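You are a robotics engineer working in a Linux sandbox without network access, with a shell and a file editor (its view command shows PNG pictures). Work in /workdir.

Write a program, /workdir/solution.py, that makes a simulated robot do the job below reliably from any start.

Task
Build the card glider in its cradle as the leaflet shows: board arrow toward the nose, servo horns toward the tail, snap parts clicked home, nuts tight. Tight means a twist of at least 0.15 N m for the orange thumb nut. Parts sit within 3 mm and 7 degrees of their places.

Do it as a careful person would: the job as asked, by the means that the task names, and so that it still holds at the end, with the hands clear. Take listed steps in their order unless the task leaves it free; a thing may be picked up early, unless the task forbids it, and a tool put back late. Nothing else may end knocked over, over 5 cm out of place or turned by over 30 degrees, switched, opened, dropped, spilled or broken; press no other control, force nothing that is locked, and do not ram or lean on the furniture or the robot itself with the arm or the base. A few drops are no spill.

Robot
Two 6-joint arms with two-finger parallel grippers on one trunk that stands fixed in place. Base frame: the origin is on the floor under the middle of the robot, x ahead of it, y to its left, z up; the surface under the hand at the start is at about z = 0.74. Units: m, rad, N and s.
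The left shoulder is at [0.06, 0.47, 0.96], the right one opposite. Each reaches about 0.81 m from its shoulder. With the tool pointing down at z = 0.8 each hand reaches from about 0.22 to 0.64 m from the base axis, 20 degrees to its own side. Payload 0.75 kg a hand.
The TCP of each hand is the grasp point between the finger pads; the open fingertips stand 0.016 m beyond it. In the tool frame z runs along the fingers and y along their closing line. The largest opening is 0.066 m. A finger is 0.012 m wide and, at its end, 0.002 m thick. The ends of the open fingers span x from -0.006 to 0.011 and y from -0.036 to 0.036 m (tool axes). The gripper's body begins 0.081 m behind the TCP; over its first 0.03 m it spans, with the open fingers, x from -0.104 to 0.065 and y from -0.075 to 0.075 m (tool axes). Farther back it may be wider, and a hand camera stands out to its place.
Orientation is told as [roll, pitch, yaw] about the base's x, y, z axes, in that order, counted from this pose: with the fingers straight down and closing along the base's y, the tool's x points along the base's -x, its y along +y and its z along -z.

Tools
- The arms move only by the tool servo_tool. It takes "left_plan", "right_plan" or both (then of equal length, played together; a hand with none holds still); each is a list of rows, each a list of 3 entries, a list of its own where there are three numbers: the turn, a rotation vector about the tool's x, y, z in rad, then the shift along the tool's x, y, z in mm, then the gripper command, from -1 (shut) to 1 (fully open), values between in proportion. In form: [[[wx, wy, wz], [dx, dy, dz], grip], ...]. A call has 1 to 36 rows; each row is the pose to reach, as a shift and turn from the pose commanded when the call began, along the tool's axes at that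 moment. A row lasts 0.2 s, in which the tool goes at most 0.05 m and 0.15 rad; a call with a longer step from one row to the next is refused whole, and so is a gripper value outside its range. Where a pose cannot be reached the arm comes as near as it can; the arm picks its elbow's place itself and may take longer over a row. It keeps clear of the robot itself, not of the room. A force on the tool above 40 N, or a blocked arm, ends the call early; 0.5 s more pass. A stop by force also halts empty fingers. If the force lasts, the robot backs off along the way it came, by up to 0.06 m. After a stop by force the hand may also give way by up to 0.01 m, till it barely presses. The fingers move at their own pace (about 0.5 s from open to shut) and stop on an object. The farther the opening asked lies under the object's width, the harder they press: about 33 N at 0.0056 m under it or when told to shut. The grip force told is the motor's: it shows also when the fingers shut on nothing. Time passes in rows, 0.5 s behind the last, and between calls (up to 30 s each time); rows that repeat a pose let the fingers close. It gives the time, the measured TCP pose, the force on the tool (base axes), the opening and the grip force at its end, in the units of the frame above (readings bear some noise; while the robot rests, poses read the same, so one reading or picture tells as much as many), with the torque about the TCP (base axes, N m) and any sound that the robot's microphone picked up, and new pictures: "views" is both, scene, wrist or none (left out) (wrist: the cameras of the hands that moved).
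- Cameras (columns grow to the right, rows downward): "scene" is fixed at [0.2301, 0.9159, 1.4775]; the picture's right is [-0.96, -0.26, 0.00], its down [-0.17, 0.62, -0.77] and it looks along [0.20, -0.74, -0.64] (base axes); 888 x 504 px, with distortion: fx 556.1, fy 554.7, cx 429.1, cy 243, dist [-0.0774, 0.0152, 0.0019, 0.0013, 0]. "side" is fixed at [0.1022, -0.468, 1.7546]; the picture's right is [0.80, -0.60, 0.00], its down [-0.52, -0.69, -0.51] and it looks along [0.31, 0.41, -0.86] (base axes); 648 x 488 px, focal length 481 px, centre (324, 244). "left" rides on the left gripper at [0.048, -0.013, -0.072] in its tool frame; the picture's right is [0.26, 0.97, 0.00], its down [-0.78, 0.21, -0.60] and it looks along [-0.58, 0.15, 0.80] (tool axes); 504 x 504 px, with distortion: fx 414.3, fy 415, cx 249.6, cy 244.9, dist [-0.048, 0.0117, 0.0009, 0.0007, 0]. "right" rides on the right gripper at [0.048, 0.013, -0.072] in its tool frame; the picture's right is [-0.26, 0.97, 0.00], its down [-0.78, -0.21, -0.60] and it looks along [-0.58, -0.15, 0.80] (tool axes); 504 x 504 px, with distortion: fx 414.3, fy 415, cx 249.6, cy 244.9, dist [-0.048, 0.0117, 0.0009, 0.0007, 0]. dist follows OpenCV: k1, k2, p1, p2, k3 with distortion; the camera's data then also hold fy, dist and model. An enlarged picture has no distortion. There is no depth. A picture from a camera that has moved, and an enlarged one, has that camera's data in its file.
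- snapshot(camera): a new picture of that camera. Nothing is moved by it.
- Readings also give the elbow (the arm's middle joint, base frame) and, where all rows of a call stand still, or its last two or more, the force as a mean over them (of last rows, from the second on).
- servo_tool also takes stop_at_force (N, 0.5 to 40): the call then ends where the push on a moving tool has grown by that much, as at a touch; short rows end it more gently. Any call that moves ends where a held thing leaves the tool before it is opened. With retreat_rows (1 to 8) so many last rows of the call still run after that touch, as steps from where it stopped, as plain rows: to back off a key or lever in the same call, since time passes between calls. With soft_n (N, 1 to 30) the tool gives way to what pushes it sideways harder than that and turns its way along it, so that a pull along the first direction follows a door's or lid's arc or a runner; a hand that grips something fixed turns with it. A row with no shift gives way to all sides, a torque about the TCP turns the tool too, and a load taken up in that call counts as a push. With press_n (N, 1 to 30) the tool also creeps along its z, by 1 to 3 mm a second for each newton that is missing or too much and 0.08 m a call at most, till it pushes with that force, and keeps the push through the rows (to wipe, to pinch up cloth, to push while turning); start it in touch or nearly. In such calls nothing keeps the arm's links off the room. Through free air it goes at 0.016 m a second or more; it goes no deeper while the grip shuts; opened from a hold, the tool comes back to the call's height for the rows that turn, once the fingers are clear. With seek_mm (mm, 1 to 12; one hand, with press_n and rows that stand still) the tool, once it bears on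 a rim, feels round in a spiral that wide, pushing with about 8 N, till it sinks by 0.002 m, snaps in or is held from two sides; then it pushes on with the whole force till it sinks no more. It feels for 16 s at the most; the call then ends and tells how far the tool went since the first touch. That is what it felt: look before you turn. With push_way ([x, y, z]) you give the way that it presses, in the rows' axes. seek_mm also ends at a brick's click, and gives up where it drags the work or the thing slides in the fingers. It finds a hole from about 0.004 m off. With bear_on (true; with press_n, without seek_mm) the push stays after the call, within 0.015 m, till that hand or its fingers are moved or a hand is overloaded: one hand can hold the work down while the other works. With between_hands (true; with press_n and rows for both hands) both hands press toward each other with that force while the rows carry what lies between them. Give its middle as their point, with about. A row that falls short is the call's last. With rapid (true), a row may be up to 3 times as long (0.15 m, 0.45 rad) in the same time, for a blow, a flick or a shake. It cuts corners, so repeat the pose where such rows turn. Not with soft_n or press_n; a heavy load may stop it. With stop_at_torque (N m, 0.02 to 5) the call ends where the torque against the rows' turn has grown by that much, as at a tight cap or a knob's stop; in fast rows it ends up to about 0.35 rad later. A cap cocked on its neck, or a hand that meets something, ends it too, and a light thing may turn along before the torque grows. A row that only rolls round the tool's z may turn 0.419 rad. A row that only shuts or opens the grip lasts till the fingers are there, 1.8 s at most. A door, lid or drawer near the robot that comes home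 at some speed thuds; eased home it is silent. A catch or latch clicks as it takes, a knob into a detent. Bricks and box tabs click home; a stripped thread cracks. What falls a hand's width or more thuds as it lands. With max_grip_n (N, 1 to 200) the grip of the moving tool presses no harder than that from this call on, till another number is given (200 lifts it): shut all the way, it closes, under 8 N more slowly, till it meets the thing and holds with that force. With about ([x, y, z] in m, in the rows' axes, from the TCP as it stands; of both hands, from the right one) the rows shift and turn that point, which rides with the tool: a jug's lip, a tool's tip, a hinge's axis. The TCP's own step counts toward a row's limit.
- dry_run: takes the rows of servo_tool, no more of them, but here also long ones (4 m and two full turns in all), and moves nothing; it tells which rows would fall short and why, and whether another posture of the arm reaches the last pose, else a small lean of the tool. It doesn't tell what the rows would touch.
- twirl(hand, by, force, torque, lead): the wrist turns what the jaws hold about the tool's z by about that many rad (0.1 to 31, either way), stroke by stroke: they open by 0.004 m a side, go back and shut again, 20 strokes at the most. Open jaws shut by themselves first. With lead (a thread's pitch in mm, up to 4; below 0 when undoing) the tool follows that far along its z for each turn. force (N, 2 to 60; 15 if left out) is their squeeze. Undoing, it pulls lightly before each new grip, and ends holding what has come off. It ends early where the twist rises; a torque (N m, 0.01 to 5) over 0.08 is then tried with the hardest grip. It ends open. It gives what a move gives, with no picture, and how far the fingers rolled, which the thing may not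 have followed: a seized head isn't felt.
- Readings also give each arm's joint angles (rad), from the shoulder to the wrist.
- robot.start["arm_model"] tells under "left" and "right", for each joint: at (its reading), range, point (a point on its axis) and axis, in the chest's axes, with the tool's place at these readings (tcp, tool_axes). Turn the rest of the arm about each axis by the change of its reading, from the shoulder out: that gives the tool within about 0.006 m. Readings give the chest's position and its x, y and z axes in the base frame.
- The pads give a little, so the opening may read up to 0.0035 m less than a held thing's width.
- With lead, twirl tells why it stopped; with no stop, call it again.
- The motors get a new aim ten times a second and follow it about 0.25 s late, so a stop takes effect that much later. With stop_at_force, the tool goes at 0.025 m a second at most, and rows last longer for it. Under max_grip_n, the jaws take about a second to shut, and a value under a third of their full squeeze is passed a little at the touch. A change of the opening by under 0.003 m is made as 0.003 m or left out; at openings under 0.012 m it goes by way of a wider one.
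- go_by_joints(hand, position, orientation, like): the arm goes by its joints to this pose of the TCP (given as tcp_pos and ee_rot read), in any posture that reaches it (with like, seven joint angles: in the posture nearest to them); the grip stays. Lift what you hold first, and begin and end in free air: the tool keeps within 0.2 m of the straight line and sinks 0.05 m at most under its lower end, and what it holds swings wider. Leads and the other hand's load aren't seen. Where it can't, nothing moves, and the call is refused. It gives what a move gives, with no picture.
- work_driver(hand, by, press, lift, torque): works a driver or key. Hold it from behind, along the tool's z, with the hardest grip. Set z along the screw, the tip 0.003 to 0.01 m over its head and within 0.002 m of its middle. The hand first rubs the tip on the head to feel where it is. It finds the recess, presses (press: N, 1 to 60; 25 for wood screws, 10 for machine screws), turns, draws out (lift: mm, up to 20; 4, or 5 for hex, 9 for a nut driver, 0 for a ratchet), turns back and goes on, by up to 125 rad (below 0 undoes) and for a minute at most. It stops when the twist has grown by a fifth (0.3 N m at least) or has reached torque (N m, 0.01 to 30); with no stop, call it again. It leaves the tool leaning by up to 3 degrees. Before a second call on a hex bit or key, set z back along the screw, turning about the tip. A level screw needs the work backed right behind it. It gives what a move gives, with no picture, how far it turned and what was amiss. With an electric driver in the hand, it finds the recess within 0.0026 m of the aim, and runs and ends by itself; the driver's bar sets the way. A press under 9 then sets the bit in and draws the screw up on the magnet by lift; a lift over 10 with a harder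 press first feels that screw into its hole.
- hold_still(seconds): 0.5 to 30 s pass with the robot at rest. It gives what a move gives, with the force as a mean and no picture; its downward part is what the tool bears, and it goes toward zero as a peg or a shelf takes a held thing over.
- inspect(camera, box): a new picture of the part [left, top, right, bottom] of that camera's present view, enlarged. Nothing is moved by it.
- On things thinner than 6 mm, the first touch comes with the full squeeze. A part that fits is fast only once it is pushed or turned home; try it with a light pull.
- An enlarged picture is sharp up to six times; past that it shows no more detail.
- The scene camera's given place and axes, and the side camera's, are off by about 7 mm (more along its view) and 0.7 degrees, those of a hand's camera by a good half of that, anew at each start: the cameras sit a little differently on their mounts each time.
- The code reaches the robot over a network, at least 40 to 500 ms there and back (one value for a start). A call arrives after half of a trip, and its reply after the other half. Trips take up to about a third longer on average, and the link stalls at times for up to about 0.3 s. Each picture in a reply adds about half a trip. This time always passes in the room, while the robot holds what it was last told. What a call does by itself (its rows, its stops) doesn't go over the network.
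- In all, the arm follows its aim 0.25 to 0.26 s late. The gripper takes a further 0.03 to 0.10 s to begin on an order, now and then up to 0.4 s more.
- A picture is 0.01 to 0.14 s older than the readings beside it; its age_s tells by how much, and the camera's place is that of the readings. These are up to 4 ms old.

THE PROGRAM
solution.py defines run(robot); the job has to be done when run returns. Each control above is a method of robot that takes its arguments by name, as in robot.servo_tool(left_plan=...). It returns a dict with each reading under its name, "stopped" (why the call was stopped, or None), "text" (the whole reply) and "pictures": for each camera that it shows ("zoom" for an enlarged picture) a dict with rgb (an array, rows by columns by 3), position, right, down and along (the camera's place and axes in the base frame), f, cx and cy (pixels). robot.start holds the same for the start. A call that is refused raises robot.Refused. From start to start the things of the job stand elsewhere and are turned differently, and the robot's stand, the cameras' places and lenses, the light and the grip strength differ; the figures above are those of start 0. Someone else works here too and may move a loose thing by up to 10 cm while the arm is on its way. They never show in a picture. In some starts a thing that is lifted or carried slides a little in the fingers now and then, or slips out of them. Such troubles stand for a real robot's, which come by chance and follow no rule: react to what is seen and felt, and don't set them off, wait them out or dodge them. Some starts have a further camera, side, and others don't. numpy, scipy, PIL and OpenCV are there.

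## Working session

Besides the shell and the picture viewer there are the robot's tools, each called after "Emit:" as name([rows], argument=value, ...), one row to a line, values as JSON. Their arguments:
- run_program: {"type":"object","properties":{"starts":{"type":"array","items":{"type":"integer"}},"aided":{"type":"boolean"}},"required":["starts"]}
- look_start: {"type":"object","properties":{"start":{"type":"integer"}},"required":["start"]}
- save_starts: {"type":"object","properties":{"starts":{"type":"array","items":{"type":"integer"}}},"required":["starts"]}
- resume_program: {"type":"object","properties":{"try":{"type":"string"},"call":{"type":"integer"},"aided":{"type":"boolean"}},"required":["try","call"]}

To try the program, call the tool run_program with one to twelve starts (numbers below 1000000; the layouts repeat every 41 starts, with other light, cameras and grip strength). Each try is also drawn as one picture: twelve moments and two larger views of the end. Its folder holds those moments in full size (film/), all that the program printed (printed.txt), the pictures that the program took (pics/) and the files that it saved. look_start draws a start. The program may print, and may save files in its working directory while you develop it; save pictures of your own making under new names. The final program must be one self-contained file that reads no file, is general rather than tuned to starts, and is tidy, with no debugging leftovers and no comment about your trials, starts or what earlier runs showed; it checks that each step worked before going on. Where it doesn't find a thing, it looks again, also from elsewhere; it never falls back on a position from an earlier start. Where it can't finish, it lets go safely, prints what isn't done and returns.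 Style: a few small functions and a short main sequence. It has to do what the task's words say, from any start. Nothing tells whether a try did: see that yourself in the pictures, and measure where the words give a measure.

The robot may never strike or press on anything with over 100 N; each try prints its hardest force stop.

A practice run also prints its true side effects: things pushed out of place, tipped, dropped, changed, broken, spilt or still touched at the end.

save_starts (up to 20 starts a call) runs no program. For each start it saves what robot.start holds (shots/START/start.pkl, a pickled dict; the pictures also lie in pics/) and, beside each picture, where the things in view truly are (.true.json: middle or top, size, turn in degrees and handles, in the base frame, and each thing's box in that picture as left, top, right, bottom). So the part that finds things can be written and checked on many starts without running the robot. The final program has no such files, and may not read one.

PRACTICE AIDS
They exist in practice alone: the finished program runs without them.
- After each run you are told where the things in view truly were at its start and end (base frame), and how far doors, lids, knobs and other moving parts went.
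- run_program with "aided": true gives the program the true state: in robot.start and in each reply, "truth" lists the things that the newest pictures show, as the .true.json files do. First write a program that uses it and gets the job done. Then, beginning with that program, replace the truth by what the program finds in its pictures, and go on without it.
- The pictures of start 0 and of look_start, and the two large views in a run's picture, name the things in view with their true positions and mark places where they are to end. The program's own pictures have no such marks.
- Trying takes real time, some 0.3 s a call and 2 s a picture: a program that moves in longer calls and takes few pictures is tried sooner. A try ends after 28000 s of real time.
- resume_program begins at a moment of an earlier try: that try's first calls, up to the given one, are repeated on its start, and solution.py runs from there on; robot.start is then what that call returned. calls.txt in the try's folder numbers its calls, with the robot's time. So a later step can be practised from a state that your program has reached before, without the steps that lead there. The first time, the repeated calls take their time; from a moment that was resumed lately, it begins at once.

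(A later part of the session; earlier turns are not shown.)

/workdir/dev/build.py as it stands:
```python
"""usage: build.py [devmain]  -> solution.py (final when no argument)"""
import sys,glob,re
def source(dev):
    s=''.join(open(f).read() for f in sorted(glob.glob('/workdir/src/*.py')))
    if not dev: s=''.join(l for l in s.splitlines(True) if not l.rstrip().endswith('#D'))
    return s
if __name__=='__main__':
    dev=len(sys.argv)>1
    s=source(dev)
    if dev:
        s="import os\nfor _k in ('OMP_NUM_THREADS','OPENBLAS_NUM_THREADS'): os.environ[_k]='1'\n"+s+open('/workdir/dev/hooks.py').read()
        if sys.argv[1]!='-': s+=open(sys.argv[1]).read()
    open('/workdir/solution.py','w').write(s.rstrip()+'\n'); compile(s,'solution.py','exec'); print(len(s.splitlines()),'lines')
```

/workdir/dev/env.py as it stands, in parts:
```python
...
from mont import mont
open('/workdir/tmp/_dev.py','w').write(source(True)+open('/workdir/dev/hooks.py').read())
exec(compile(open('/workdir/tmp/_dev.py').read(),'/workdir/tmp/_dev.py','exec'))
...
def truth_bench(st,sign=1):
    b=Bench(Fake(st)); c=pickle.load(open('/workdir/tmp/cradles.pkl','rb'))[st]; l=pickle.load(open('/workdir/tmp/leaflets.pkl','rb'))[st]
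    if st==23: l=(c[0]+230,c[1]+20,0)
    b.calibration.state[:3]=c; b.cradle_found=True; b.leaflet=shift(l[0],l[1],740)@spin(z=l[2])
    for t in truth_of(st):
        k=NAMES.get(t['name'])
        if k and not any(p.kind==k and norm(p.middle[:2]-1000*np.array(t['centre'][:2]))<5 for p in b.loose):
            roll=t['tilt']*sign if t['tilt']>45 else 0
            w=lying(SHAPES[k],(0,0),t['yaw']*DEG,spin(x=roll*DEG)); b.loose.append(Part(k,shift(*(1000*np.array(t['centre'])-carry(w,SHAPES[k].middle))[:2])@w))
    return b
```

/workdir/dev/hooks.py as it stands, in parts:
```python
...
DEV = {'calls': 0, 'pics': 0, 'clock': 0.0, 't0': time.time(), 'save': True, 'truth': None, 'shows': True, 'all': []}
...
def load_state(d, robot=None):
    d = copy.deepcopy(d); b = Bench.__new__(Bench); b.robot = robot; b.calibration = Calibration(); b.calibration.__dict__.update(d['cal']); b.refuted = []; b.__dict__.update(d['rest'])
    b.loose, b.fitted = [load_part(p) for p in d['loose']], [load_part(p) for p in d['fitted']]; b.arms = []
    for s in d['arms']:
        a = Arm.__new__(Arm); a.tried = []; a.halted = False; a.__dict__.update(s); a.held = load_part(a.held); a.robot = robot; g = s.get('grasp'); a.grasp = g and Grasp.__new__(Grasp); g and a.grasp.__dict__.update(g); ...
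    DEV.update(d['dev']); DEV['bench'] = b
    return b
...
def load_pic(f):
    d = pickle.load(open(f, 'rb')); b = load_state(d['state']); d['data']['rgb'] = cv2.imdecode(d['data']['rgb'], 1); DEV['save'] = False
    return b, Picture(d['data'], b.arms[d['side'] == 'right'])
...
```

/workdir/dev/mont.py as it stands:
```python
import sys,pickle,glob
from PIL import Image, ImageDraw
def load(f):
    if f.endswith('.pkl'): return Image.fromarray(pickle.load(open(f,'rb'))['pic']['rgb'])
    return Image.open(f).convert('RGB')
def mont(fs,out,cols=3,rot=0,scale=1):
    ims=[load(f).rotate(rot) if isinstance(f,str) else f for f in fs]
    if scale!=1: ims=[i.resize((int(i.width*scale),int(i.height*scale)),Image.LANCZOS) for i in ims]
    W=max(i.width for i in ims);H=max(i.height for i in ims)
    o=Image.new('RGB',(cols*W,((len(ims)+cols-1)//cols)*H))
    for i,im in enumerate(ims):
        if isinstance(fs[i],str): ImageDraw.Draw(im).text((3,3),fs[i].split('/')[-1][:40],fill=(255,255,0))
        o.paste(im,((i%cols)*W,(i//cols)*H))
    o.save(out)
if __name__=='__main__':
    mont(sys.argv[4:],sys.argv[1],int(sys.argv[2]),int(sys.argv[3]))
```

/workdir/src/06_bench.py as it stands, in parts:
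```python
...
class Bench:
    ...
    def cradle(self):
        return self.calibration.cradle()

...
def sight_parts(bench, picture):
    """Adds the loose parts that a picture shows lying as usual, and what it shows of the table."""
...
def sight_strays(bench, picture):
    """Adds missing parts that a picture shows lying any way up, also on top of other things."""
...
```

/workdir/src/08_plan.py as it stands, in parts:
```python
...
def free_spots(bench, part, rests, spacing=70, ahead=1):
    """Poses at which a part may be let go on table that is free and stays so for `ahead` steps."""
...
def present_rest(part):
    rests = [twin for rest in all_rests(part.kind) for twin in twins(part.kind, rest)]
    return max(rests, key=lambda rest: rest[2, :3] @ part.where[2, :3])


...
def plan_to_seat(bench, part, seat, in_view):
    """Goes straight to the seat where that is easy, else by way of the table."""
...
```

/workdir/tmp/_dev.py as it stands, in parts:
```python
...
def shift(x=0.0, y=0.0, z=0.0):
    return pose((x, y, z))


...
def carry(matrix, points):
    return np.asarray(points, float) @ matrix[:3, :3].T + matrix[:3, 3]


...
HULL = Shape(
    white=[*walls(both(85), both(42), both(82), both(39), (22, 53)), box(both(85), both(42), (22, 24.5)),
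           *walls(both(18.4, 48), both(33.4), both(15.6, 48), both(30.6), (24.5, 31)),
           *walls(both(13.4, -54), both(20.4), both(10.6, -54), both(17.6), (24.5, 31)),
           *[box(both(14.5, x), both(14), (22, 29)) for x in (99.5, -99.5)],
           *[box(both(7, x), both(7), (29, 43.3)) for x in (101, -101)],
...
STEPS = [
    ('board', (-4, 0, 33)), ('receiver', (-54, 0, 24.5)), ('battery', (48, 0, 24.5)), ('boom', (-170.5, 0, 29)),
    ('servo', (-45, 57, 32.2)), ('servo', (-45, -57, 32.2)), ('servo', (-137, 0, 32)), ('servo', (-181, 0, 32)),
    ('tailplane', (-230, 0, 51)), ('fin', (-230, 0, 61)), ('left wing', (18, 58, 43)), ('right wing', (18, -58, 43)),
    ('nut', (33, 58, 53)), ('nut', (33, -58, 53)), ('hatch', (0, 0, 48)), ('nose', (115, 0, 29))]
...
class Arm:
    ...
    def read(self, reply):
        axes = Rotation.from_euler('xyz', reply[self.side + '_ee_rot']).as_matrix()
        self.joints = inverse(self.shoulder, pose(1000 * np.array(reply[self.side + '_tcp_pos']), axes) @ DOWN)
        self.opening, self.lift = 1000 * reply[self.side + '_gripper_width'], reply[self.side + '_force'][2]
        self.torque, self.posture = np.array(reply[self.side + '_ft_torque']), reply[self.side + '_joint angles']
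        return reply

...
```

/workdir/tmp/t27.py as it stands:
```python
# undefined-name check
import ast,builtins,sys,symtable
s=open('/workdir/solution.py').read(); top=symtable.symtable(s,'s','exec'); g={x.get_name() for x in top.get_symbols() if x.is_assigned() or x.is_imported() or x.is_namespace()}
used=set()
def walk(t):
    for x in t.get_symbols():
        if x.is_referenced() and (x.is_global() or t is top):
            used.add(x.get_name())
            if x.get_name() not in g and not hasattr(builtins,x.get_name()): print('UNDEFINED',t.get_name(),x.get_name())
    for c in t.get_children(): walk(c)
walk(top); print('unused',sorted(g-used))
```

```bash
cd /workdir && dev/py - <<'E'
import re
s=open('dev/env.py').read()
s=s.replace("b.calibration.state[:3]=c; b.cradle_found=True;","b.table_seen=[np.array([c[0]+x,c[1]+y,740.]) for x in (-217,472) for y in (-565,668)]; b.calibration.state[:3]=c; b.cradle_found=True;")
open('dev/env.py','w').write(s)
s=open('dev/hooks.py').read()
s=s.replace("b.refuted = []; b.__dict__","b.refuted = []; b.table_seen = [np.r_[b.calibration.state[:2] + (x, y), 740.] for x in (-217, 472) for y in (-565, 668)]; b.__dict__")
open('dev/hooks.py','w').write(s)
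E
cat > tmp/t53.py <<'E'
from env import *
import time
for st,kind in [(23,'fin'),(22,'boom'),(10,'boom'),(26,'boom'),(34,'fin')]:
    b=truth_bench(st); p=[q for q in b.loose if q.kind==kind][0]
    t=time.time(); sp=np.array(free_spots(b,p,[present_rest(p)])); c=np.array([carry(s,p.shape.middle) for s in sp])
    place=dict(STEPS)[kind]; seat=b.cradle@shift(*place)
    stations=plan_to_seat(b,p,seat,carry(b.cradle,HULL.middle))
    print(st,kind,len(sp),c.min(0).round(),c.max(0).round(),[(s.arm.side,round(float(s.cost),1),s.where[:2,3].round()) for s in stations],round(time.time()-t,1))
r='/workdir/runs/028_start67'
b,_=load_pic(f'{r}/rec/p009.pkl'); b.table_seen=[]
log=lambda *a:None
for n in (13,19,20):
    _,p=load_pic(f'{r}/rec/p{n:03d}.pkl'); DEV['shows']=False
    sight_parts(b,p); sight_strays(b,p)
print([(q.kind,round(float(q.score),2)) for q in b.loose], np.min(b.table_seen,0), np.max(b.table_seen,0))
E
timeout 500 dev/py tmp/t53.py && python dev/build.py - && python tmp/t27.py
```

```text
23 fin 1015 [ 245. -329.  746.] [628. 618. 777.] [('left', 0.2, array([273., 495.])), ('left', 0.2, array([512., 478.])), ('left', 1.6, array([512., 478.])), ('left', 7.9, array([410., 440.]))] 7.1
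22 boom 76 [ 270. -380.  762.] [611. 581. 762.] [('left', 0.0, array([531., 444.])), ('left', 0.3, array([460., 330.]))] 1.6
10 boom 106 [ 250. -441.  762.] [611. 540. 762.] [('left', 0.0, array([449., 304.])), ('left', 0.5, array([410.,  80.]))] 0.4
26 boom 278 [ 263. -451.  754.] [620. 605. 766.] [('left', 0.7, array([284., 456.])), ('left', 7.5, array([484., 604.])), ('left', 0.0, array([490., 601.])), ('left', 0.3, array([460., 230.]))] 3.2
34 fin 1142 [ 245. -429.  746.] [628. 618. 777.] [('left', 1.0, array([361., 413.])), ('left', 2.3, array([452., 602.])), ('left', 0.0, array([452., 600.])), ('left', 0.5, array([410., 340.]))] 5.7
  36 p014     0s   blob blue [378.42 439.22] 2740.41 [('battery', 0.64)]
  36 p014     0s   blob orange [348.48 335.3 ] 3396.52 [('nose', 0.71)]
  36 p014     0s   blob white [443.08 460.62] 2372.16 [('boom', 0.21), ('left wing', 0.78), ('right wing', 0.39)]
  49 p020     0s   blob orange [114.52 343.68] 976.10 [('fin', 0.73), ('nut', 0.3)]
  49 p020     0s   blob white [ 85.77 132.08] 110.28 [('board', 0.0), ('servo', 0.33)]
  49 p020     0s   blob white [198.75 162.41] 4492.05 [('boom', 0.59)]
  49 p020     0s   blob white [307.6  292.03] 1100.96 [('right wing', 0.31), ('tailplane', 0.8)]
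  49 p020     0s   blob white [168.96 415.73] 456.13 [('right wing', 0.0), ('tailplane', 0.0)]
  49 p020     0s   blob white [103.76 401.2 ] 37.54 [('board', 0.0), ('servo', 0.27)]
  49 p020     0s   blob white [ 95.95 417.39] 91.89 [('board', 0.0), ('servo', 0.28)]
  49 p020     0s   blob white [150.74 459.18] 1125.06 [('right wing', 0.0), ('tailplane', 0.0)]
  49 p020     0s   blob white [226.06 440.12] 25.15 [('servo', 0.24)]
  49 p020     0s   blob white [222.73 464.08] 231.63 [('tailplane', 0.0), ('board', 0.0)]
  49 p020     0s   blob black [159.46 447.71] 1188.35 [('hatch', 0.56)]
  49 p020     0s   stray right wing [423.65 241.73] 878.27 290.70 0.00
  49 p020     0s   stray right wing [168.96 415.73] 456.13 6.41 0.15
  49 p020     0s   stray right wing [150.74 459.18] 1125.06 4.02 0.00
  49 p020     0s   stray right wing [222.73 464.08] 231.63 5.48 0.00
  49 p020     0s   stray board [ 81.74 135.25] 151.56 0 0.00
  49 p020     0s   stray board [236.73 142.22] 76.98 0 0.00
  49 p020     0s   stray board [266.86 148.94] 81.20 0 0.00
  49 p020     0s   stray board [103.76 401.2 ] 37.54 4.32 0.00
  49 p020     0s   stray board [ 95.95 417.39] 91.89 5.28 0.00
  49 p020     0s   stray board [226.06 440.12] 25.15 0 0.00
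  49 p020     0s   stray board [222.73 464.08] 231.63 5.48 0.35
  49 p020     0s   stray servo [ 81.74 135.25] 151.56 0 0.30
  49 p020     0s   stray servo [236.73 142.22] 76.98 0 0.31
  49 p020     0s   stray servo [266.86 148.94] 81.20 0 0.34
  49 p020     0s   stray servo [103.76 401.2 ] 37.54 4.32 0.36
  49 p020     0s   stray servo [ 95.95 417.39] 91.89 5.28 0.33
  49 p020     0s   stray servo [226.06 440.12] 25.15 0 0.34
  49 p020     0s   stray servo [222.73 464.08] 231.63 5.48 0.36
  51 p021     0s   blob white [375.86  89.13] 6460.44 [('boom', 0.59)]
  51 p021     0s   blob white [238.21 273.86] 159.02 [('board', 0.0), ('servo', 0.64)]
  51 p021     0s   blob white [290.84 279.45] 135.68 [('board', 0.0), ('servo', 0.38)]
  51 p021     0s   blob white [312.77 292.29] 72.19 [('board', 0.0), ('servo', 0.62)]
  51 p021     0s   blob white [198.11 316.88] 138.96 [('board', 0.0), ('servo', 0.62)]
  51 p021     0s   blob white [ 42.81 324.99] 144.04 [('board', 0.0), ('servo', 0.35)]
  51 p021     0s   blob white [208.59 330.62] 150.79 [('board', 0.0), ('servo', 0.63)]
  51 p021     0s   blob white [331.7  425.61] 156.71 [('board', 0.68), ('servo', 0.36)]
  51 p021     0s   stray right wing [283.03 152.1 ] 269.14 0 0.27
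  51 p021     0s   stray right wing [460.44 270.19] 2659.51 299.02 0.00
  51 p021     0s   stray right wing [480.56 394.74] 238.93 319.25 0.00
  51 p021     0s   stray servo [433.87  19.46] 141.29 0 0.30
  51 p021     0s   stray servo [404.08  37.81] 123.27 0 0.36
  51 p021     0s   stray servo [ 42.22 324.37] 160.53 0 0.45
  51 p021     0s   stray servo [480.56 394.74] 238.93 319.25 0.00
[('battery', 0.64), ('nose', 0.71), ('left wing', 0.78), ('fin', 0.73), ('boom', 0.59), ('tailplane', 0.8), ('hatch', 0.56), ('servo', 0.64), ('servo', 0.62), ('servo', 0.63), ('board', 0.68)] [ 241.95 -507.28  740.  ] [757.71 724.57 740.  ]
2151 lines
unused ['load_pic', 'load_trace', 'resume']
```

Emit:
run_program(starts=[105,108,76,77,78,79,80,104,92,101,103,91], aided=true)

```text
start 105: the program ran to its end; ended at 2670 s after 1244 calls; force stops 0; side effects: none; picture: runs/029_start105/film.png
truly, at the start (base frame, m): glider battery middle [0.332, -0.16, 0.751], turned -46.0 degrees; glider receiver middle [0.503, 0.297, 0.75], turned 90.0 degrees; card tailplane middle [0.293, 0.615, 0.745], turned 25.0 degrees; glider servo middle [0.252, 0.334, 0.757], turned 49.0 degrees; glider servo middle [0.347, 0.498, 0.757], turned -7.0 degrees; glider servo middle [0.315, 0.38, 0.757], turned -92.0 degrees; glider servo middle [0.287, 0.152, 0.757], turned -139.0 degrees; left card wing middle [0.544, 0.082, 0.745], turned -51.0 degrees; right card wing middle [0.239, 0.014, 0.745], turned -149.0 degrees; glider control board middle [0.596, 0.328, 0.745], turned -47.0 degrees; glider tail boom middle [0.459, 0.584, 0.762], turned -117.0 degrees; card tail fin middle [0.244, 0.474, 0.746], turned -51.0 degrees; glider nose middle [0.427, -0.239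, 0.752], turned -58.0 degrees; clear glider hatch middle [0.589, 0.546, 0.751], turned 95.0 degrees; orange thumb nut middle [0.366, 0.057, 0.749], turned -76.0 degrees; orange thumb nut middle [0.449, -0.074, 0.749], turned 118.0 degrees
truly, at the end (base frame, m): glider battery middle [0.41, 0.162, 0.776], turned -90.0 degrees; glider receiver middle [0.411, 0.264, 0.775], turned -90.0 degrees; card tailplane middle [0.411, 0.443, 0.797], turned -90.0 degrees; glider servo middle [0.411, 0.392, 0.791], turned -90.0 degrees; glider servo middle [0.353, 0.256, 0.791], turned -90.0 degrees; glider servo middle [0.41, 0.348, 0.791], turned -90.0 degrees; glider servo middle [0.467, 0.256, 0.791], turned -90.0 degrees; left card wing middle [0.523, 0.196, 0.789], turned -90.0 degrees; right card wing middle [0.297, 0.195, 0.789], turned -89.0 degrees; glider control board middle [0.41, 0.214, 0.779], turned -90.0 degrees; glider tail boom middle [0.411, 0.38, 0.792], turned -90.0 degrees; card tail fin middle [0.411, 0.442, 0.838], turned -90.0 degrees; glider nose middle [0.409, 0.094, 0.782], turned -90.0 degrees; clear glider hatch middle [0.41, 0.21, 0.8], turned 90.0 degrees; orange thumb nut middle [0.468, 0.177, 0.803], turned 13.0 degrees; orange thumb nut middle [0.352, 0.177, 0.803], turned 173.0 degrees
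The glider is built.

start 108: the program ran to its end; ended at 747 s after 273 calls; force stops 0; side effects: gl boom on the floor; picture: runs/029_start108/film.png
truly, at the start (base frame, m): glider battery middle [0.569, -0.273, 0.751], turned -86.0 degrees; glider receiver middle [0.645, 0.116, 0.75], turned 77.0 degrees; card tailplane middle [0.372, 0.596, 0.745], turned 21.0 degrees; glider servo middle [0.297, 0.078, 0.757], turned 11.0 degrees; glider servo middle [0.337, 0.294, 0.757], turned 146.0 degrees; glider servo middle [0.391, 0.321, 0.757], turned -110.0 degrees; glider servo middle [0.379, 0.224, 0.757], turned -104.0 degrees; left card wing middle [0.552, -0.16, 0.745], turned 61.0 degrees; right card wing middle [0.355, -0.148, 0.745], turned 115.0 degrees; glider control board middle [0.57, 0.277, 0.745], turned -24.0 degrees; glider tail boom middle [0.262, 0.455, 0.754], turned -88.0 degrees; card tail fin middle [0.454, 0.442, 0.746], turned -139.0 degrees; glider nose middle [0.427, -0.328, 0.752], turned 142.0 degrees; clear glider hatch middle [0.595, 0.482, 0.751], turned 73.0 degrees; orange thumb nut middle [0.703, -0.222, 0.749], turned -90.0 degrees; orange thumb nut middle [0.312, -0.023, 0.749], turned 130.0 degrees
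truly, at the end (base frame, m): glider battery middle [0.459, 0.012, 0.776], turned -90.0 degrees; glider receiver middle [0.459, 0.114, 0.775], turned 90.0 degrees; card tailplane middle [0.372, 0.596, 0.745], turned 21.0 degrees; glider servo middle [0.297, 0.078, 0.757], turned 11.0 degrees; glider servo middle [0.337, 0.294, 0.757], turned 146.0 degrees; glider servo middle [0.391, 0.321, 0.757], turned -110.0 degrees; glider servo middle [0.379, 0.224, 0.757], turned -104.0 degrees; left card wing middle [0.552, -0.16, 0.745], turned 61.0 degrees; right card wing middle [0.355, -0.148, 0.745], turned 115.0 degrees; glider control board middle [0.46, 0.064, 0.779], turned -90.0 degrees; glider tail boom middle [0.066, 0.247, 0.062], turned 44.0 degrees; card tail fin middle [0.454, 0.442, 0.746], turned -139.0 degrees; glider nose middle [0.427, -0.328, 0.752], turned 142.0 degrees; clear glider hatch middle [0.595, 0.482, 0.751], turned 73.0 degrees; orange thumb nut middle [0.703, -0.222, 0.749], turned -90.0 degrees; orange thumb nut middle [0.312, -0.023, 0.749], turned 130.0 degrees
Stopped: the boom stays out of reach.
Not done: boom, servo, servo, servo, servo, tailplane, fin, left wing, right wing, nut, nut, hatch, nose

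start 76: the program ran to its end; ended at 3012 s after 1465 calls; force stops 0; side effects: none; picture: runs/029_start76/film.png
truly, at the start (base frame, m): glider battery middle [0.673, -0.296, 0.751], turned -21.0 degrees; glider receiver middle [0.366, 0.259, 0.75], turned 56.0 degrees; card tailplane middle [0.388, 0.515, 0.745], turned 15.0 degrees; glider servo middle [0.452, 0.351, 0.757], turned 54.0 degrees; glider servo middle [0.503, 0.339, 0.757], turned -87.0 degrees; glider servo middle [0.261, 0.276, 0.757], turned -126.0 degrees; glider servo middle [0.333, 0.206, 0.757], turned -126.0 degrees; left card wing middle [0.526, -0.154, 0.745], turned 51.0 degrees; right card wing middle [0.306, -0.043, 0.745], turned -140.0 degrees; glider control board middle [0.619, 0.147, 0.745], turned 115.0 degrees; glider tail boom middle [0.47, 0.499, 0.762], turned -87.0 degrees; card tail fin middle [0.309, 0.539, 0.746], turned -25.0 degrees; glider nose middle [0.252, -0.201, 0.752], turned -159.0 degrees; clear glider hatch middle [0.631, 0.4, 0.751], turned 99.0 degrees; orange thumb nut middle [0.5, -0.291, 0.749], turned -4.0 degrees; orange thumb nut middle [0.546, -0.295, 0.749], turned -126.0 degrees
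truly, at the end (base frame, m): glider battery middle [0.46, 0.012, 0.776], turned -90.0 degrees; glider receiver middle [0.46, 0.114, 0.775], turned 90.0 degrees; card tailplane middle [0.46, 0.294, 0.797], turned -89.0 degrees; glider servo middle [0.403, 0.106, 0.791], turned -90.0 degrees; glider servo middle [0.459, 0.198, 0.791], turned -90.0 degrees; glider servo middle [0.46, 0.242, 0.791], turned -90.0 degrees; glider servo middle [0.517, 0.106, 0.791], turned -90.0 degrees; left card wing middle [0.572, 0.046, 0.789], turned -90.0 degrees; right card wing middle [0.347, 0.045, 0.789], turned -89.0 degrees; glider control board middle [0.46, 0.064, 0.779], turned -90.0 degrees; glider tail boom middle [0.46, 0.231, 0.792], turned -90.0 degrees; card tail fin middle [0.46, 0.292, 0.838], turned -90.0 degrees; glider nose middle [0.46, -0.055, 0.782], turned -90.0 degrees; clear glider hatch middle [0.46, 0.06, 0.8], turned 90.0 degrees; orange thumb nut middle [0.518, 0.027, 0.803], turned 137.0 degrees; orange thumb nut middle [0.402, 0.027, 0.803], turned -3.0 degrees
The glider is built.

start 77: the program ran to its end; ended at 2842 s after 1117 calls; force stops 0; side effects: none; picture: runs/029_start77/film.png
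truly, at the start (base frame, m): glider battery middle [0.568, -0.164, 0.751], turned -101.0 degrees; glider receiver middle [0.308, 0.21, 0.75], turned 105.0 degrees; card tailplane middle [0.311, 0.544, 0.745], turned 24.0 degrees; glider servo middle [0.526, 0.217, 0.757], turned 125.0 degrees; glider servo middle [0.552, 0.286, 0.757], turned 111.0 degrees; glider servo middle [0.268, 0.035, 0.757], turned -87.0 degrees; glider servo middle [0.22, 0.053, 0.757], turned -130.0 degrees; left card wing middle [0.424, -0.116, 0.745], turned 15.0 degrees; right card wing middle [0.279, -0.104, 0.745], turned 10.0 degrees; glider control board middle [0.542, -0.003, 0.745], turned 174.0 degrees; glider tail boom middle [0.447, 0.536, 0.762], turned -88.0 degrees; card tail fin middle [0.364, 0.386, 0.746], turned -66.0 degrees; glider nose middle [0.429, -0.349, 0.752], turned -149.0 degrees; clear glider hatch middle [0.578, 0.47, 0.751], turned 136.0 degrees; orange thumb nut middle [0.639, -0.2, 0.749], turned -5.0 degrees; orange thumb nut middle [0.283, 0.15, 0.749], turned 118.0 degrees
truly, at the end (base frame, m): glider battery middle [0.41, 0.062, 0.776], turned -90.0 degrees; glider receiver middle [0.41, 0.163, 0.775], turned 90.0 degrees; card tailplane middle [0.411, 0.343, 0.797], turned -90.0 degrees; glider servo middle [0.411, 0.248, 0.791], turned -90.0 degrees; glider servo middle [0.467, 0.156, 0.791], turned -90.0 degrees; glider servo middle [0.353, 0.156, 0.791], turned -90.0 degrees; glider servo middle [0.411, 0.292, 0.791], turned -90.0 degrees; left card wing middle [0.523, 0.095, 0.789], turned -90.0 degrees; right card wing middle [0.297, 0.094, 0.789], turned -89.0 degrees; glider control board middle [0.41, 0.114, 0.779], turned -89.0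 degrees; glider tail boom middle [0.41, 0.28, 0.792], turned -90.0 degrees; card tail fin middle [0.411, 0.342, 0.838], turned -89.0 degrees; glider nose middle [0.409, -0.006, 0.782], turned -90.0 degrees; clear glider hatch middle [0.41, 0.11, 0.8], turned 90.0 degrees; orange thumb nut middle [0.352, 0.077, 0.803], turned -6.0 degrees; orange thumb nut middle [0.468, 0.076, 0.803], turned 87.0 degrees
The glider is built.

start 78: the program ran to its end; ended at 3455 s after 1602 calls; force stops 0; side effects: none; picture: runs/029_start78/film.png
truly, at the start (base frame, m): glider battery middle [0.401, -0.235, 0.751], turned -47.0 degrees; glider receiver middle [0.639, 0.145, 0.75], turned -40.0 degrees; card tailplane middle [0.398, 0.586, 0.745], turned -80.0 degrees; glider servo middle [0.625, 0.292, 0.757], turned -41.0 degrees; glider servo middle [0.359, 0.411, 0.757], turned -103.0 degrees; glider servo middle [0.362, 0.06, 0.757], turned -98.0 degrees; glider servo middle [0.311, 0.227, 0.757], turned 140.0 degrees; left card wing middle [0.521, -0.103, 0.745], turned 116.0 degrees; right card wing middle [0.341, -0.057, 0.745], turned -88.0 degrees; glider control board middle [0.704, 0.492, 0.745], turned 10.0 degrees; glider tail boom middle [0.553, 0.583, 0.762], turned -103.0 degrees; card tail fin middle [0.602, 0.413, 0.746], turned -160.0 degrees; glider nose middle [0.548, -0.258, 0.752], turned -2.0 degrees; clear glider hatch middle [0.697, 0.632, 0.751], turned 166.0 degrees; orange thumb nut middle [0.32, -0.294, 0.749], turned 153.0 degrees; orange thumb nut middle [0.294, 0.04, 0.749], turned -107.0 degrees
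truly, at the end (base frame, m): glider battery middle [0.461, 0.112, 0.776], turned 90.0 degrees; glider receiver middle [0.461, 0.214, 0.775], turned 90.0 degrees; card tailplane middle [0.461, 0.393, 0.797], turned -89.0 degrees; glider servo middle [0.461, 0.342, 0.791], turned -90.0 degrees; glider servo middle [0.404, 0.206, 0.791], turned -90.0 degrees; glider servo middle [0.517, 0.206, 0.791], turned -90.0 degrees; glider servo middle [0.461, 0.298, 0.791], turned -90.0 degrees; left card wing middle [0.573, 0.146, 0.789], turned -90.0 degrees; right card wing middle [0.347, 0.146, 0.789], turned -90.0 degrees; glider control board middle [0.461, 0.164, 0.779], turned -90.0 degrees; glider tail boom middle [0.461, 0.33, 0.792], turned -90.0 degrees; card tail fin middle [0.461, 0.392, 0.838], turned -91.0 degrees; glider nose middle [0.46, 0.044, 0.782], turned -91.0 degrees; clear glider hatch middle [0.461, 0.16, 0.8], turned 90.0 degrees; orange thumb nut middle [0.403, 0.127, 0.803], turned 60.0 degrees; orange thumb nut middle [0.519, 0.127, 0.803], turned 27.0 degrees
The glider is built.

start 79: the program ran to its end; ended at 3035 s after 1289 calls; force stops 0; side effects: none; picture: runs/029_start79/film.png
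truly, at the start (base frame, m): glider battery middle [0.504, -0.149, 0.751], turned 29.0 degrees; glider receiver middle [0.619, 0.186, 0.75], turned -21.0 degrees; card tailplane middle [0.391, 0.533, 0.745], turned 2.0 degrees; glider servo middle [0.321, 0.434, 0.757], turned 146.0 degrees; glider servo middle [0.259, 0.391, 0.757], turned -106.0 degrees; glider servo middle [0.391, 0.33, 0.757], turned -177.0 degrees; glider servo middle [0.347, 0.159, 0.757], turned -107.0 degrees; left card wing middle [0.366, -0.293, 0.745], turned -118.0 degrees; right card wing middle [0.335, -0.049, 0.745], turned -79.0 degrees; glider control board middle [0.607, 0.269, 0.745], turned -175.0 degrees; glider tail boom middle [0.475, 0.54, 0.762], turned -91.0 degrees; card tail fin middle [0.3, 0.293, 0.746], turned 64.0 degrees; glider nose middle [0.614, -0.293, 0.752], turned -78.0 degrees; clear glider hatch middle [0.565, 0.456, 0.751], turned 98.0 degrees; orange thumb nut middle [0.49, -0.079, 0.749], turned -72.0 degrees; orange thumb nut middle [0.301, 0.18, 0.749], turned -55.0 degrees
truly, at the end (base frame, m): glider battery middle [0.459, 0.063, 0.776], turned 90.0 degrees; glider receiver middle [0.46, 0.165, 0.775], turned -90.0 degrees; card tailplane middle [0.461, 0.344, 0.797], turned -90.0 degrees; glider servo middle [0.46, 0.248, 0.791], turned -90.0 degrees; glider servo middle [0.46, 0.292, 0.791], turned -90.0 degrees; glider servo middle [0.403, 0.157, 0.791], turned -90.0 degrees; glider servo middle [0.517, 0.156, 0.791], turned -90.0 degrees; left card wing middle [0.572, 0.097, 0.789], turned -89.0 degrees; right card wing middle [0.347, 0.095, 0.789], turned -89.0 degrees; glider control board middle [0.46, 0.114, 0.779], turned -90.0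 degrees; glider tail boom middle [0.461, 0.281, 0.792], turned -90.0 degrees; card tail fin middle [0.461, 0.342, 0.838], turned -90.0 degrees; glider nose middle [0.459, -0.005, 0.782], turned -90.0 degrees; clear glider hatch middle [0.46, 0.11, 0.8], turned -90.0 degrees; orange thumb nut middle [0.402, 0.077, 0.803], turned -132.0 degrees; orange thumb nut middle [0.518, 0.077, 0.803], turned 91.0 degrees
The glider is built.

start 80: the program ran to its end; ended at 3113 s after 1327 calls; force stops 0; side effects: none; picture: runs/029_start80/film.png
truly, at the start (base frame, m): glider battery middle [0.286, -0.432, 0.751], turned -152.0 degrees; glider receiver middle [0.549, 0.142, 0.75], turned -141.0 degrees; card tailplane middle [0.322, 0.496, 0.745], turned -34.0 degrees; glider servo middle [0.291, 0.176, 0.757], turned -88.0 degrees; glider servo middle [0.394, -0.186, 0.757], turned 100.0 degrees; glider servo middle [0.331, 0.192, 0.757], turned -101.0 degrees; glider servo middle [0.245, -0.031, 0.757], turned -98.0 degrees; left card wing middle [0.506, -0.142, 0.745], turned 161.0 degrees; right card wing middle [0.254, -0.222, 0.745], turned 31.0 degrees; glider control board middle [0.56, 0.063, 0.745], turned 24.0 degrees; glider tail boom middle [0.485, 0.516, 0.754], turned -131.0 degrees; card tail fin middle [0.339, 0.275, 0.746], turned -24.0 degrees; glider nose middle [0.416, -0.305, 0.752], turned -121.0 degrees; clear glider hatch middle [0.503, 0.295, 0.751], turned 109.0 degrees; orange thumb nut middle [0.309, -0.349, 0.749], turned -159.0 degrees; orange thumb nut middle [0.609, -0.281, 0.749], turned 48.0 degrees
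truly, at the end (base frame, m): glider battery middle [0.41, -0.037, 0.776], turned 90.0 degrees; glider receiver middle [0.41, 0.065, 0.775], turned 90.0 degrees; card tailplane middle [0.41, 0.244, 0.797], turned -90.0 degrees; glider servo middle [0.352, 0.056, 0.791], turned -90.0 degrees; glider servo middle [0.41, 0.193, 0.791], turned -90.0 degrees; glider servo middle [0.467, 0.057, 0.791], turned -90.0 degrees; glider servo middle [0.41, 0.149, 0.791], turned -90.0 degrees; left card wing middle [0.523, -0.004, 0.789], turned -89.0 degrees; right card wing middle [0.297, -0.002, 0.789], turned -91.0 degrees; glider control board middle [0.41, 0.014, 0.779], turned -90.0 degrees; glider tail boom middle [0.41, 0.181, 0.792], turned -90.0 degrees; card tail fin middle [0.41, 0.242, 0.838], turned -91.0 degrees; glider nose middle [0.41, -0.105, 0.782], turned -90.0 degrees; clear glider hatch middle [0.41, 0.01, 0.8], turned 90.0 degrees; orange thumb nut middle [0.468, -0.023, 0.803], turned 103.0 degrees; orange thumb nut middle [0.352, -0.023, 0.803], turned 43.0 degrees
The glider is built.

start 104: the program ran to its end; ended at 2784 s after 1172 calls; force stops 0; side effects: none; picture: runs/029_start104/film.png
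truly, at the start (base frame, m): glider battery middle [0.425, -0.239, 0.751], turned -158.0 degrees; glider receiver middle [0.734, 0.517, 0.75], turned -56.0 degrees; card tailplane middle [0.374, 0.491, 0.745], turned -178.0 degrees; glider servo middle [0.277, 0.367, 0.757], turned 68.0 degrees; glider servo middle [0.279, 0.269, 0.757], turned -138.0 degrees; glider servo middle [0.307, 0.5, 0.757], turned 160.0 degrees; glider servo middle [0.316, 0.18, 0.757], turned 164.0 degrees; left card wing middle [0.693, -0.086, 0.745], turned -76.0 degrees; right card wing middle [0.353, -0.096, 0.745], turned -49.0 degrees; glider control board middle [0.628, 0.193, 0.745], turned 62.0 degrees; glider tail boom middle [0.531, 0.444, 0.762], turned -66.0 degrees; card tail fin middle [0.348, 0.645, 0.746], turned 106.0 degrees; glider nose middle [0.522, -0.112, 0.752], turned -108.0 degrees; clear glider hatch middle [0.625, 0.622, 0.751], turned -2.0 degrees; orange thumb nut middle [0.352, 0.228, 0.749], turned 111.0 degrees; orange thumb nut middle [0.477, 0.003, 0.749], turned 90.0 degrees
truly, at the end (base frame, m): glider battery middle [0.459, 0.112, 0.776], turned 90.0 degrees; glider receiver middle [0.46, 0.214, 0.775], turned 90.0 degrees; card tailplane middle [0.46, 0.393, 0.797], turned -91.0 degrees; glider servo middle [0.403, 0.206, 0.791], turned -90.0 degrees; glider servo middle [0.517, 0.206, 0.791], turned -90.0 degrees; glider servo middle [0.46, 0.298, 0.791], turned -90.0 degrees; glider servo middle [0.46, 0.342, 0.791], turned -90.0 degrees; left card wing middle [0.572, 0.146, 0.789], turned -90.0 degrees; right card wing middle [0.346, 0.146, 0.789], turned -90.0 degrees; glider control board middle [0.46, 0.164, 0.779], turned -90.0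 degrees; glider tail boom middle [0.46, 0.33, 0.792], turned -90.0 degrees; card tail fin middle [0.46, 0.392, 0.838], turned -90.0 degrees; glider nose middle [0.459, 0.044, 0.782], turned -90.0 degrees; clear glider hatch middle [0.46, 0.16, 0.8], turned 90.0 degrees; orange thumb nut middle [0.518, 0.126, 0.803], turned -75.0 degrees; orange thumb nut middle [0.402, 0.127, 0.803], turned 92.0 degrees
The glider is built.

start 92: the program ran to its end; ended at 2235 s after 1048 calls; force stops 0; side effects: none; picture: runs/029_start92/film.png
truly, at the start (base frame, m): glider battery middle [0.425, -0.353, 0.751], turned 78.0 degrees; glider receiver middle [0.29, -0.273, 0.75], turned -104.0 degrees; card tailplane middle [0.341, 0.281, 0.745], turned -2.0 degrees; glider servo middle [0.233, 0.285, 0.757], turned -83.0 degrees; glider servo middle [0.536, 0.001, 0.757], turned -91.0 degrees; glider servo middle [0.208, -0.282, 0.757], turned -103.0 degrees; glider servo middle [0.3, -0.188, 0.757], turned 76.0 degrees; left card wing middle [0.564, -0.27, 0.745], turned -91.0 degrees; right card wing middle [0.341, -0.464, 0.745], turned -100.0 degrees; glider control board middle [0.587, -0.127, 0.745], turned -28.0 degrees; glider tail boom middle [0.449, 0.304, 0.762], turned -87.0 degrees; card tail fin middle [0.317, 0.138, 0.746], turned -96.0 degrees; glider nose middle [0.565, -0.402, 0.752], turned -80.0 degrees; clear glider hatch middle [0.59, 0.268, 0.751], turned 172.0 degrees; orange thumb nut middle [0.201, -0.418, 0.749], turned 43.0 degrees; orange thumb nut middle [0.274, -0.045, 0.749], turned 104.0 degrees
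truly, at the end (base frame, m): glider battery middle [0.41, -0.138, 0.776], turned -90.0 degrees; glider receiver middle [0.41, -0.036, 0.775], turned 90.0 degrees; card tailplane middle [0.41, 0.143, 0.797], turned -90.0 degrees; glider servo middle [0.411, 0.048, 0.791], turned -90.0 degrees; glider servo middle [0.411, 0.092, 0.791], turned -90.0 degrees; glider servo middle [0.353, -0.044, 0.791], turned -90.0 degrees; glider servo middle [0.467, -0.044, 0.791], turned -90.0 degrees; left card wing middle [0.523, -0.104, 0.789], turned -89.0 degrees; right card wing middle [0.296, -0.104, 0.789], turned -90.0 degrees; glider control board middle [0.41, -0.086, 0.779], turned -90.0 degrees; glider tail boom middle [0.41, 0.08, 0.792], turned -90.0 degrees; card tail fin middle [0.411, 0.142, 0.838], turned -91.0 degrees; glider nose middle [0.409, -0.206, 0.782], turned -90.0 degrees; clear glider hatch middle [0.41, -0.09, 0.8], turned 90.0 degrees; orange thumb nut middle [0.352, -0.123, 0.803], turned 46.0 degrees; orange thumb nut middle [0.468, -0.123, 0.803], turned -174.0 degrees
The glider is built.

start 101: the program ran to its end; ended at 2295 s after 1018 calls; force stops 0; side effects: none; picture: runs/029_start101/film.png
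truly, at the start (base frame, m): glider battery middle [0.292, -0.359, 0.751], turned -78.0 degrees; glider receiver middle [0.523, 0.171, 0.75], turned 32.0 degrees; card tailplane middle [0.289, 0.538, 0.745], turned 28.0 degrees; glider servo middle [0.348, 0.274, 0.757], turned -88.0 degrees; glider servo middle [0.253, 0.414, 0.757], turned -93.0 degrees; glider servo middle [0.293, 0.283, 0.757], turned 86.0 degrees; glider servo middle [0.243, 0.268, 0.757], turned 54.0 degrees; left card wing middle [0.556, -0.009, 0.745], turned 0.0 degrees; right card wing middle [0.315, -0.039, 0.745], turned 82.0 degrees; glider control board middle [0.589, 0.37, 0.745], turned -116.0 degrees; glider tail boom middle [0.48, 0.492, 0.762], turned -106.0 degrees; card tail fin middle [0.507, 0.281, 0.746], turned 45.0 degrees; glider nose middle [0.553, -0.265, 0.752], turned -26.0 degrees; clear glider hatch middle [0.601, 0.593, 0.751], turned 83.0 degrees; orange thumb nut middle [0.377, -0.186, 0.749], turned 18.0 degrees; orange thumb nut middle [0.388, -0.264, 0.749], turned -126.0 degrees
truly, at the end (base frame, m): glider battery middle [0.409, 0.062, 0.776], turned -91.0 degrees; glider receiver middle [0.41, 0.164, 0.775], turned 90.0 degrees; card tailplane middle [0.411, 0.344, 0.797], turned -91.0 degrees; glider servo middle [0.467, 0.156, 0.791], turned -90.0 degrees; glider servo middle [0.411, 0.292, 0.791], turned -90.0 degrees; glider servo middle [0.353, 0.157, 0.791], turned -90.0 degrees; glider servo middle [0.411, 0.248, 0.791], turned -90.0 degrees; left card wing middle [0.523, 0.095, 0.789], turned -90.0 degrees; right card wing middle [0.297, 0.096, 0.789], turned -90.0 degrees; glider control board middle [0.41, 0.114, 0.779], turned -91.0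 degrees; glider tail boom middle [0.411, 0.28, 0.792], turned -90.0 degrees; card tail fin middle [0.411, 0.342, 0.838], turned -90.0 degrees; glider nose middle [0.409, -0.006, 0.782], turned -90.0 degrees; clear glider hatch middle [0.41, 0.11, 0.8], turned 90.0 degrees; orange thumb nut middle [0.352, 0.077, 0.803], turned -137.0 degrees; orange thumb nut middle [0.468, 0.077, 0.803], turned 153.0 degrees
The glider is built.

start 103: the program ran to its end; ended at 2682 s after 1208 calls; force stops 0; side effects: none; picture: runs/029_start103/film.png
truly, at the start (base frame, m): glider battery middle [0.393, -0.18, 0.751], turned 165.0 degrees; glider receiver middle [0.53, 0.213, 0.75], turned -112.0 degrees; card tailplane middle [0.293, 0.453, 0.745], turned 90.0 degrees; glider servo middle [0.303, 0.59, 0.757], turned 53.0 degrees; glider servo middle [0.526, 0.127, 0.757], turned -160.0 degrees; glider servo middle [0.269, 0.14, 0.757], turned -35.0 degrees; glider servo middle [0.334, 0.266, 0.757], turned -138.0 degrees; left card wing middle [0.53, -0.028, 0.745], turned -167.0 degrees; right card wing middle [0.289, -0.021, 0.745], turned 163.0 degrees; glider control board middle [0.259, 0.219, 0.745], turned 5.0 degrees; glider tail boom middle [0.472, 0.506, 0.762], turned -120.0 degrees; card tail fin middle [0.253, 0.353, 0.746], turned 29.0 degrees; glider nose middle [0.446, -0.282, 0.752], turned 89.0 degrees; clear glider hatch middle [0.629, 0.484, 0.751], turned -124.0 degrees; orange thumb nut middle [0.434, -0.048, 0.749], turned -32.0 degrees; orange thumb nut middle [0.294, -0.17, 0.749], turned 26.0 degrees
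truly, at the end (base frame, m): glider battery middle [0.41, 0.062, 0.776], turned 89.0 degrees; glider receiver middle [0.41, 0.164, 0.775], turned -90.0 degrees; card tailplane middle [0.411, 0.344, 0.797], turned -91.0 degrees; glider servo middle [0.354, 0.157, 0.791], turned -90.0 degrees; glider servo middle [0.411, 0.292, 0.791], turned -90.0 degrees; glider servo middle [0.411, 0.248, 0.791], turned -90.0 degrees; glider servo middle [0.468, 0.156, 0.791], turned -90.0 degrees; left card wing middle [0.523, 0.096, 0.789], turned -90.0 degrees; right card wing middle [0.297, 0.096, 0.789], turned -90.0 degrees; glider control board middle [0.41, 0.114, 0.779], turned -90.0 degrees; glider tail boom middle [0.411, 0.28, 0.792], turned -90.0 degrees; card tail fin middle [0.412, 0.342, 0.838], turned -90.0 degrees; glider nose middle [0.409, -0.006, 0.782], turned -91.0 degrees; clear glider hatch middle [0.41, 0.11, 0.8], turned 90.0 degrees; orange thumb nut middle [0.468, 0.077, 0.803], turned -48.0 degrees; orange thumb nut middle [0.352, 0.077, 0.803], turned 162.0 degrees
The glider is built.

start 91: the program ran to its end; ended at 3077 s after 1288 calls; force stops 0; side effects: none; picture: runs/029_start91/film.png
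truly, at the start (base frame, m): glider battery middle [0.504, -0.089, 0.751], turned 51.0 degrees; glider receiver middle [0.631, 0.244, 0.75], turned -3.0 degrees; card tailplane middle [0.396, 0.515, 0.745], turned 4.0 degrees; glider servo middle [0.558, 0.251, 0.757], turned 167.0 degrees; glider servo middle [0.314, 0.395, 0.757], turned 151.0 degrees; glider servo middle [0.289, 0.244, 0.757], turned 139.0 degrees; glider servo middle [0.325, 0.171, 0.757], turned -13.0 degrees; left card wing middle [0.7, -0.177, 0.745], turned -36.0 degrees; right card wing middle [0.37, -0.103, 0.745], turned 156.0 degrees; glider control board middle [0.588, 0.433, 0.745], turned -24.0 degrees; glider tail boom middle [0.496, 0.51, 0.762], turned -80.0 degrees; card tail fin middle [0.308, 0.473, 0.746], turned -5.0 degrees; glider nose middle [0.412, -0.254, 0.752], turned -96.0 degrees; clear glider hatch middle [0.662, 0.6, 0.751], turned 176.0 degrees; orange thumb nut middle [0.255, -0.008, 0.749], turned -23.0 degrees; orange thumb nut middle [0.327, 0.04, 0.749], turned 107.0 degrees
truly, at the end (base frame, m): glider battery middle [0.459, 0.062, 0.776], turned 90.0 degrees; glider receiver middle [0.46, 0.164, 0.775], turned -90.0 degrees; card tailplane middle [0.461, 0.344, 0.797], turned -90.0 degrees; glider servo middle [0.403, 0.156, 0.791], turned -90.0 degrees; glider servo middle [0.461, 0.292, 0.791], turned -91.0 degrees; glider servo middle [0.461, 0.248, 0.791], turned -90.0 degrees; glider servo middle [0.517, 0.156, 0.791], turned -91.0 degrees; left card wing middle [0.572, 0.095, 0.789], turned -90.0 degrees; right card wing middle [0.347, 0.095, 0.789], turned -89.0 degrees; glider control board middle [0.46, 0.114, 0.779], turned -90.0 degrees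; glider tail boom middle [0.46, 0.28, 0.792], turned -90.0 degrees; card tail fin middle [0.461, 0.342, 0.838], turned -90.0 degrees; glider nose middle [0.459, -0.006, 0.782], turned -90.0 degrees; clear glider hatch middle [0.46, 0.11, 0.8], turned 90.0 degrees; orange thumb nut middle [0.402, 0.077, 0.803], turned 55.0 degrees; orange thumb nut middle [0.518, 0.076, 0.803], turned -34.0 degrees
The glider is built.
```

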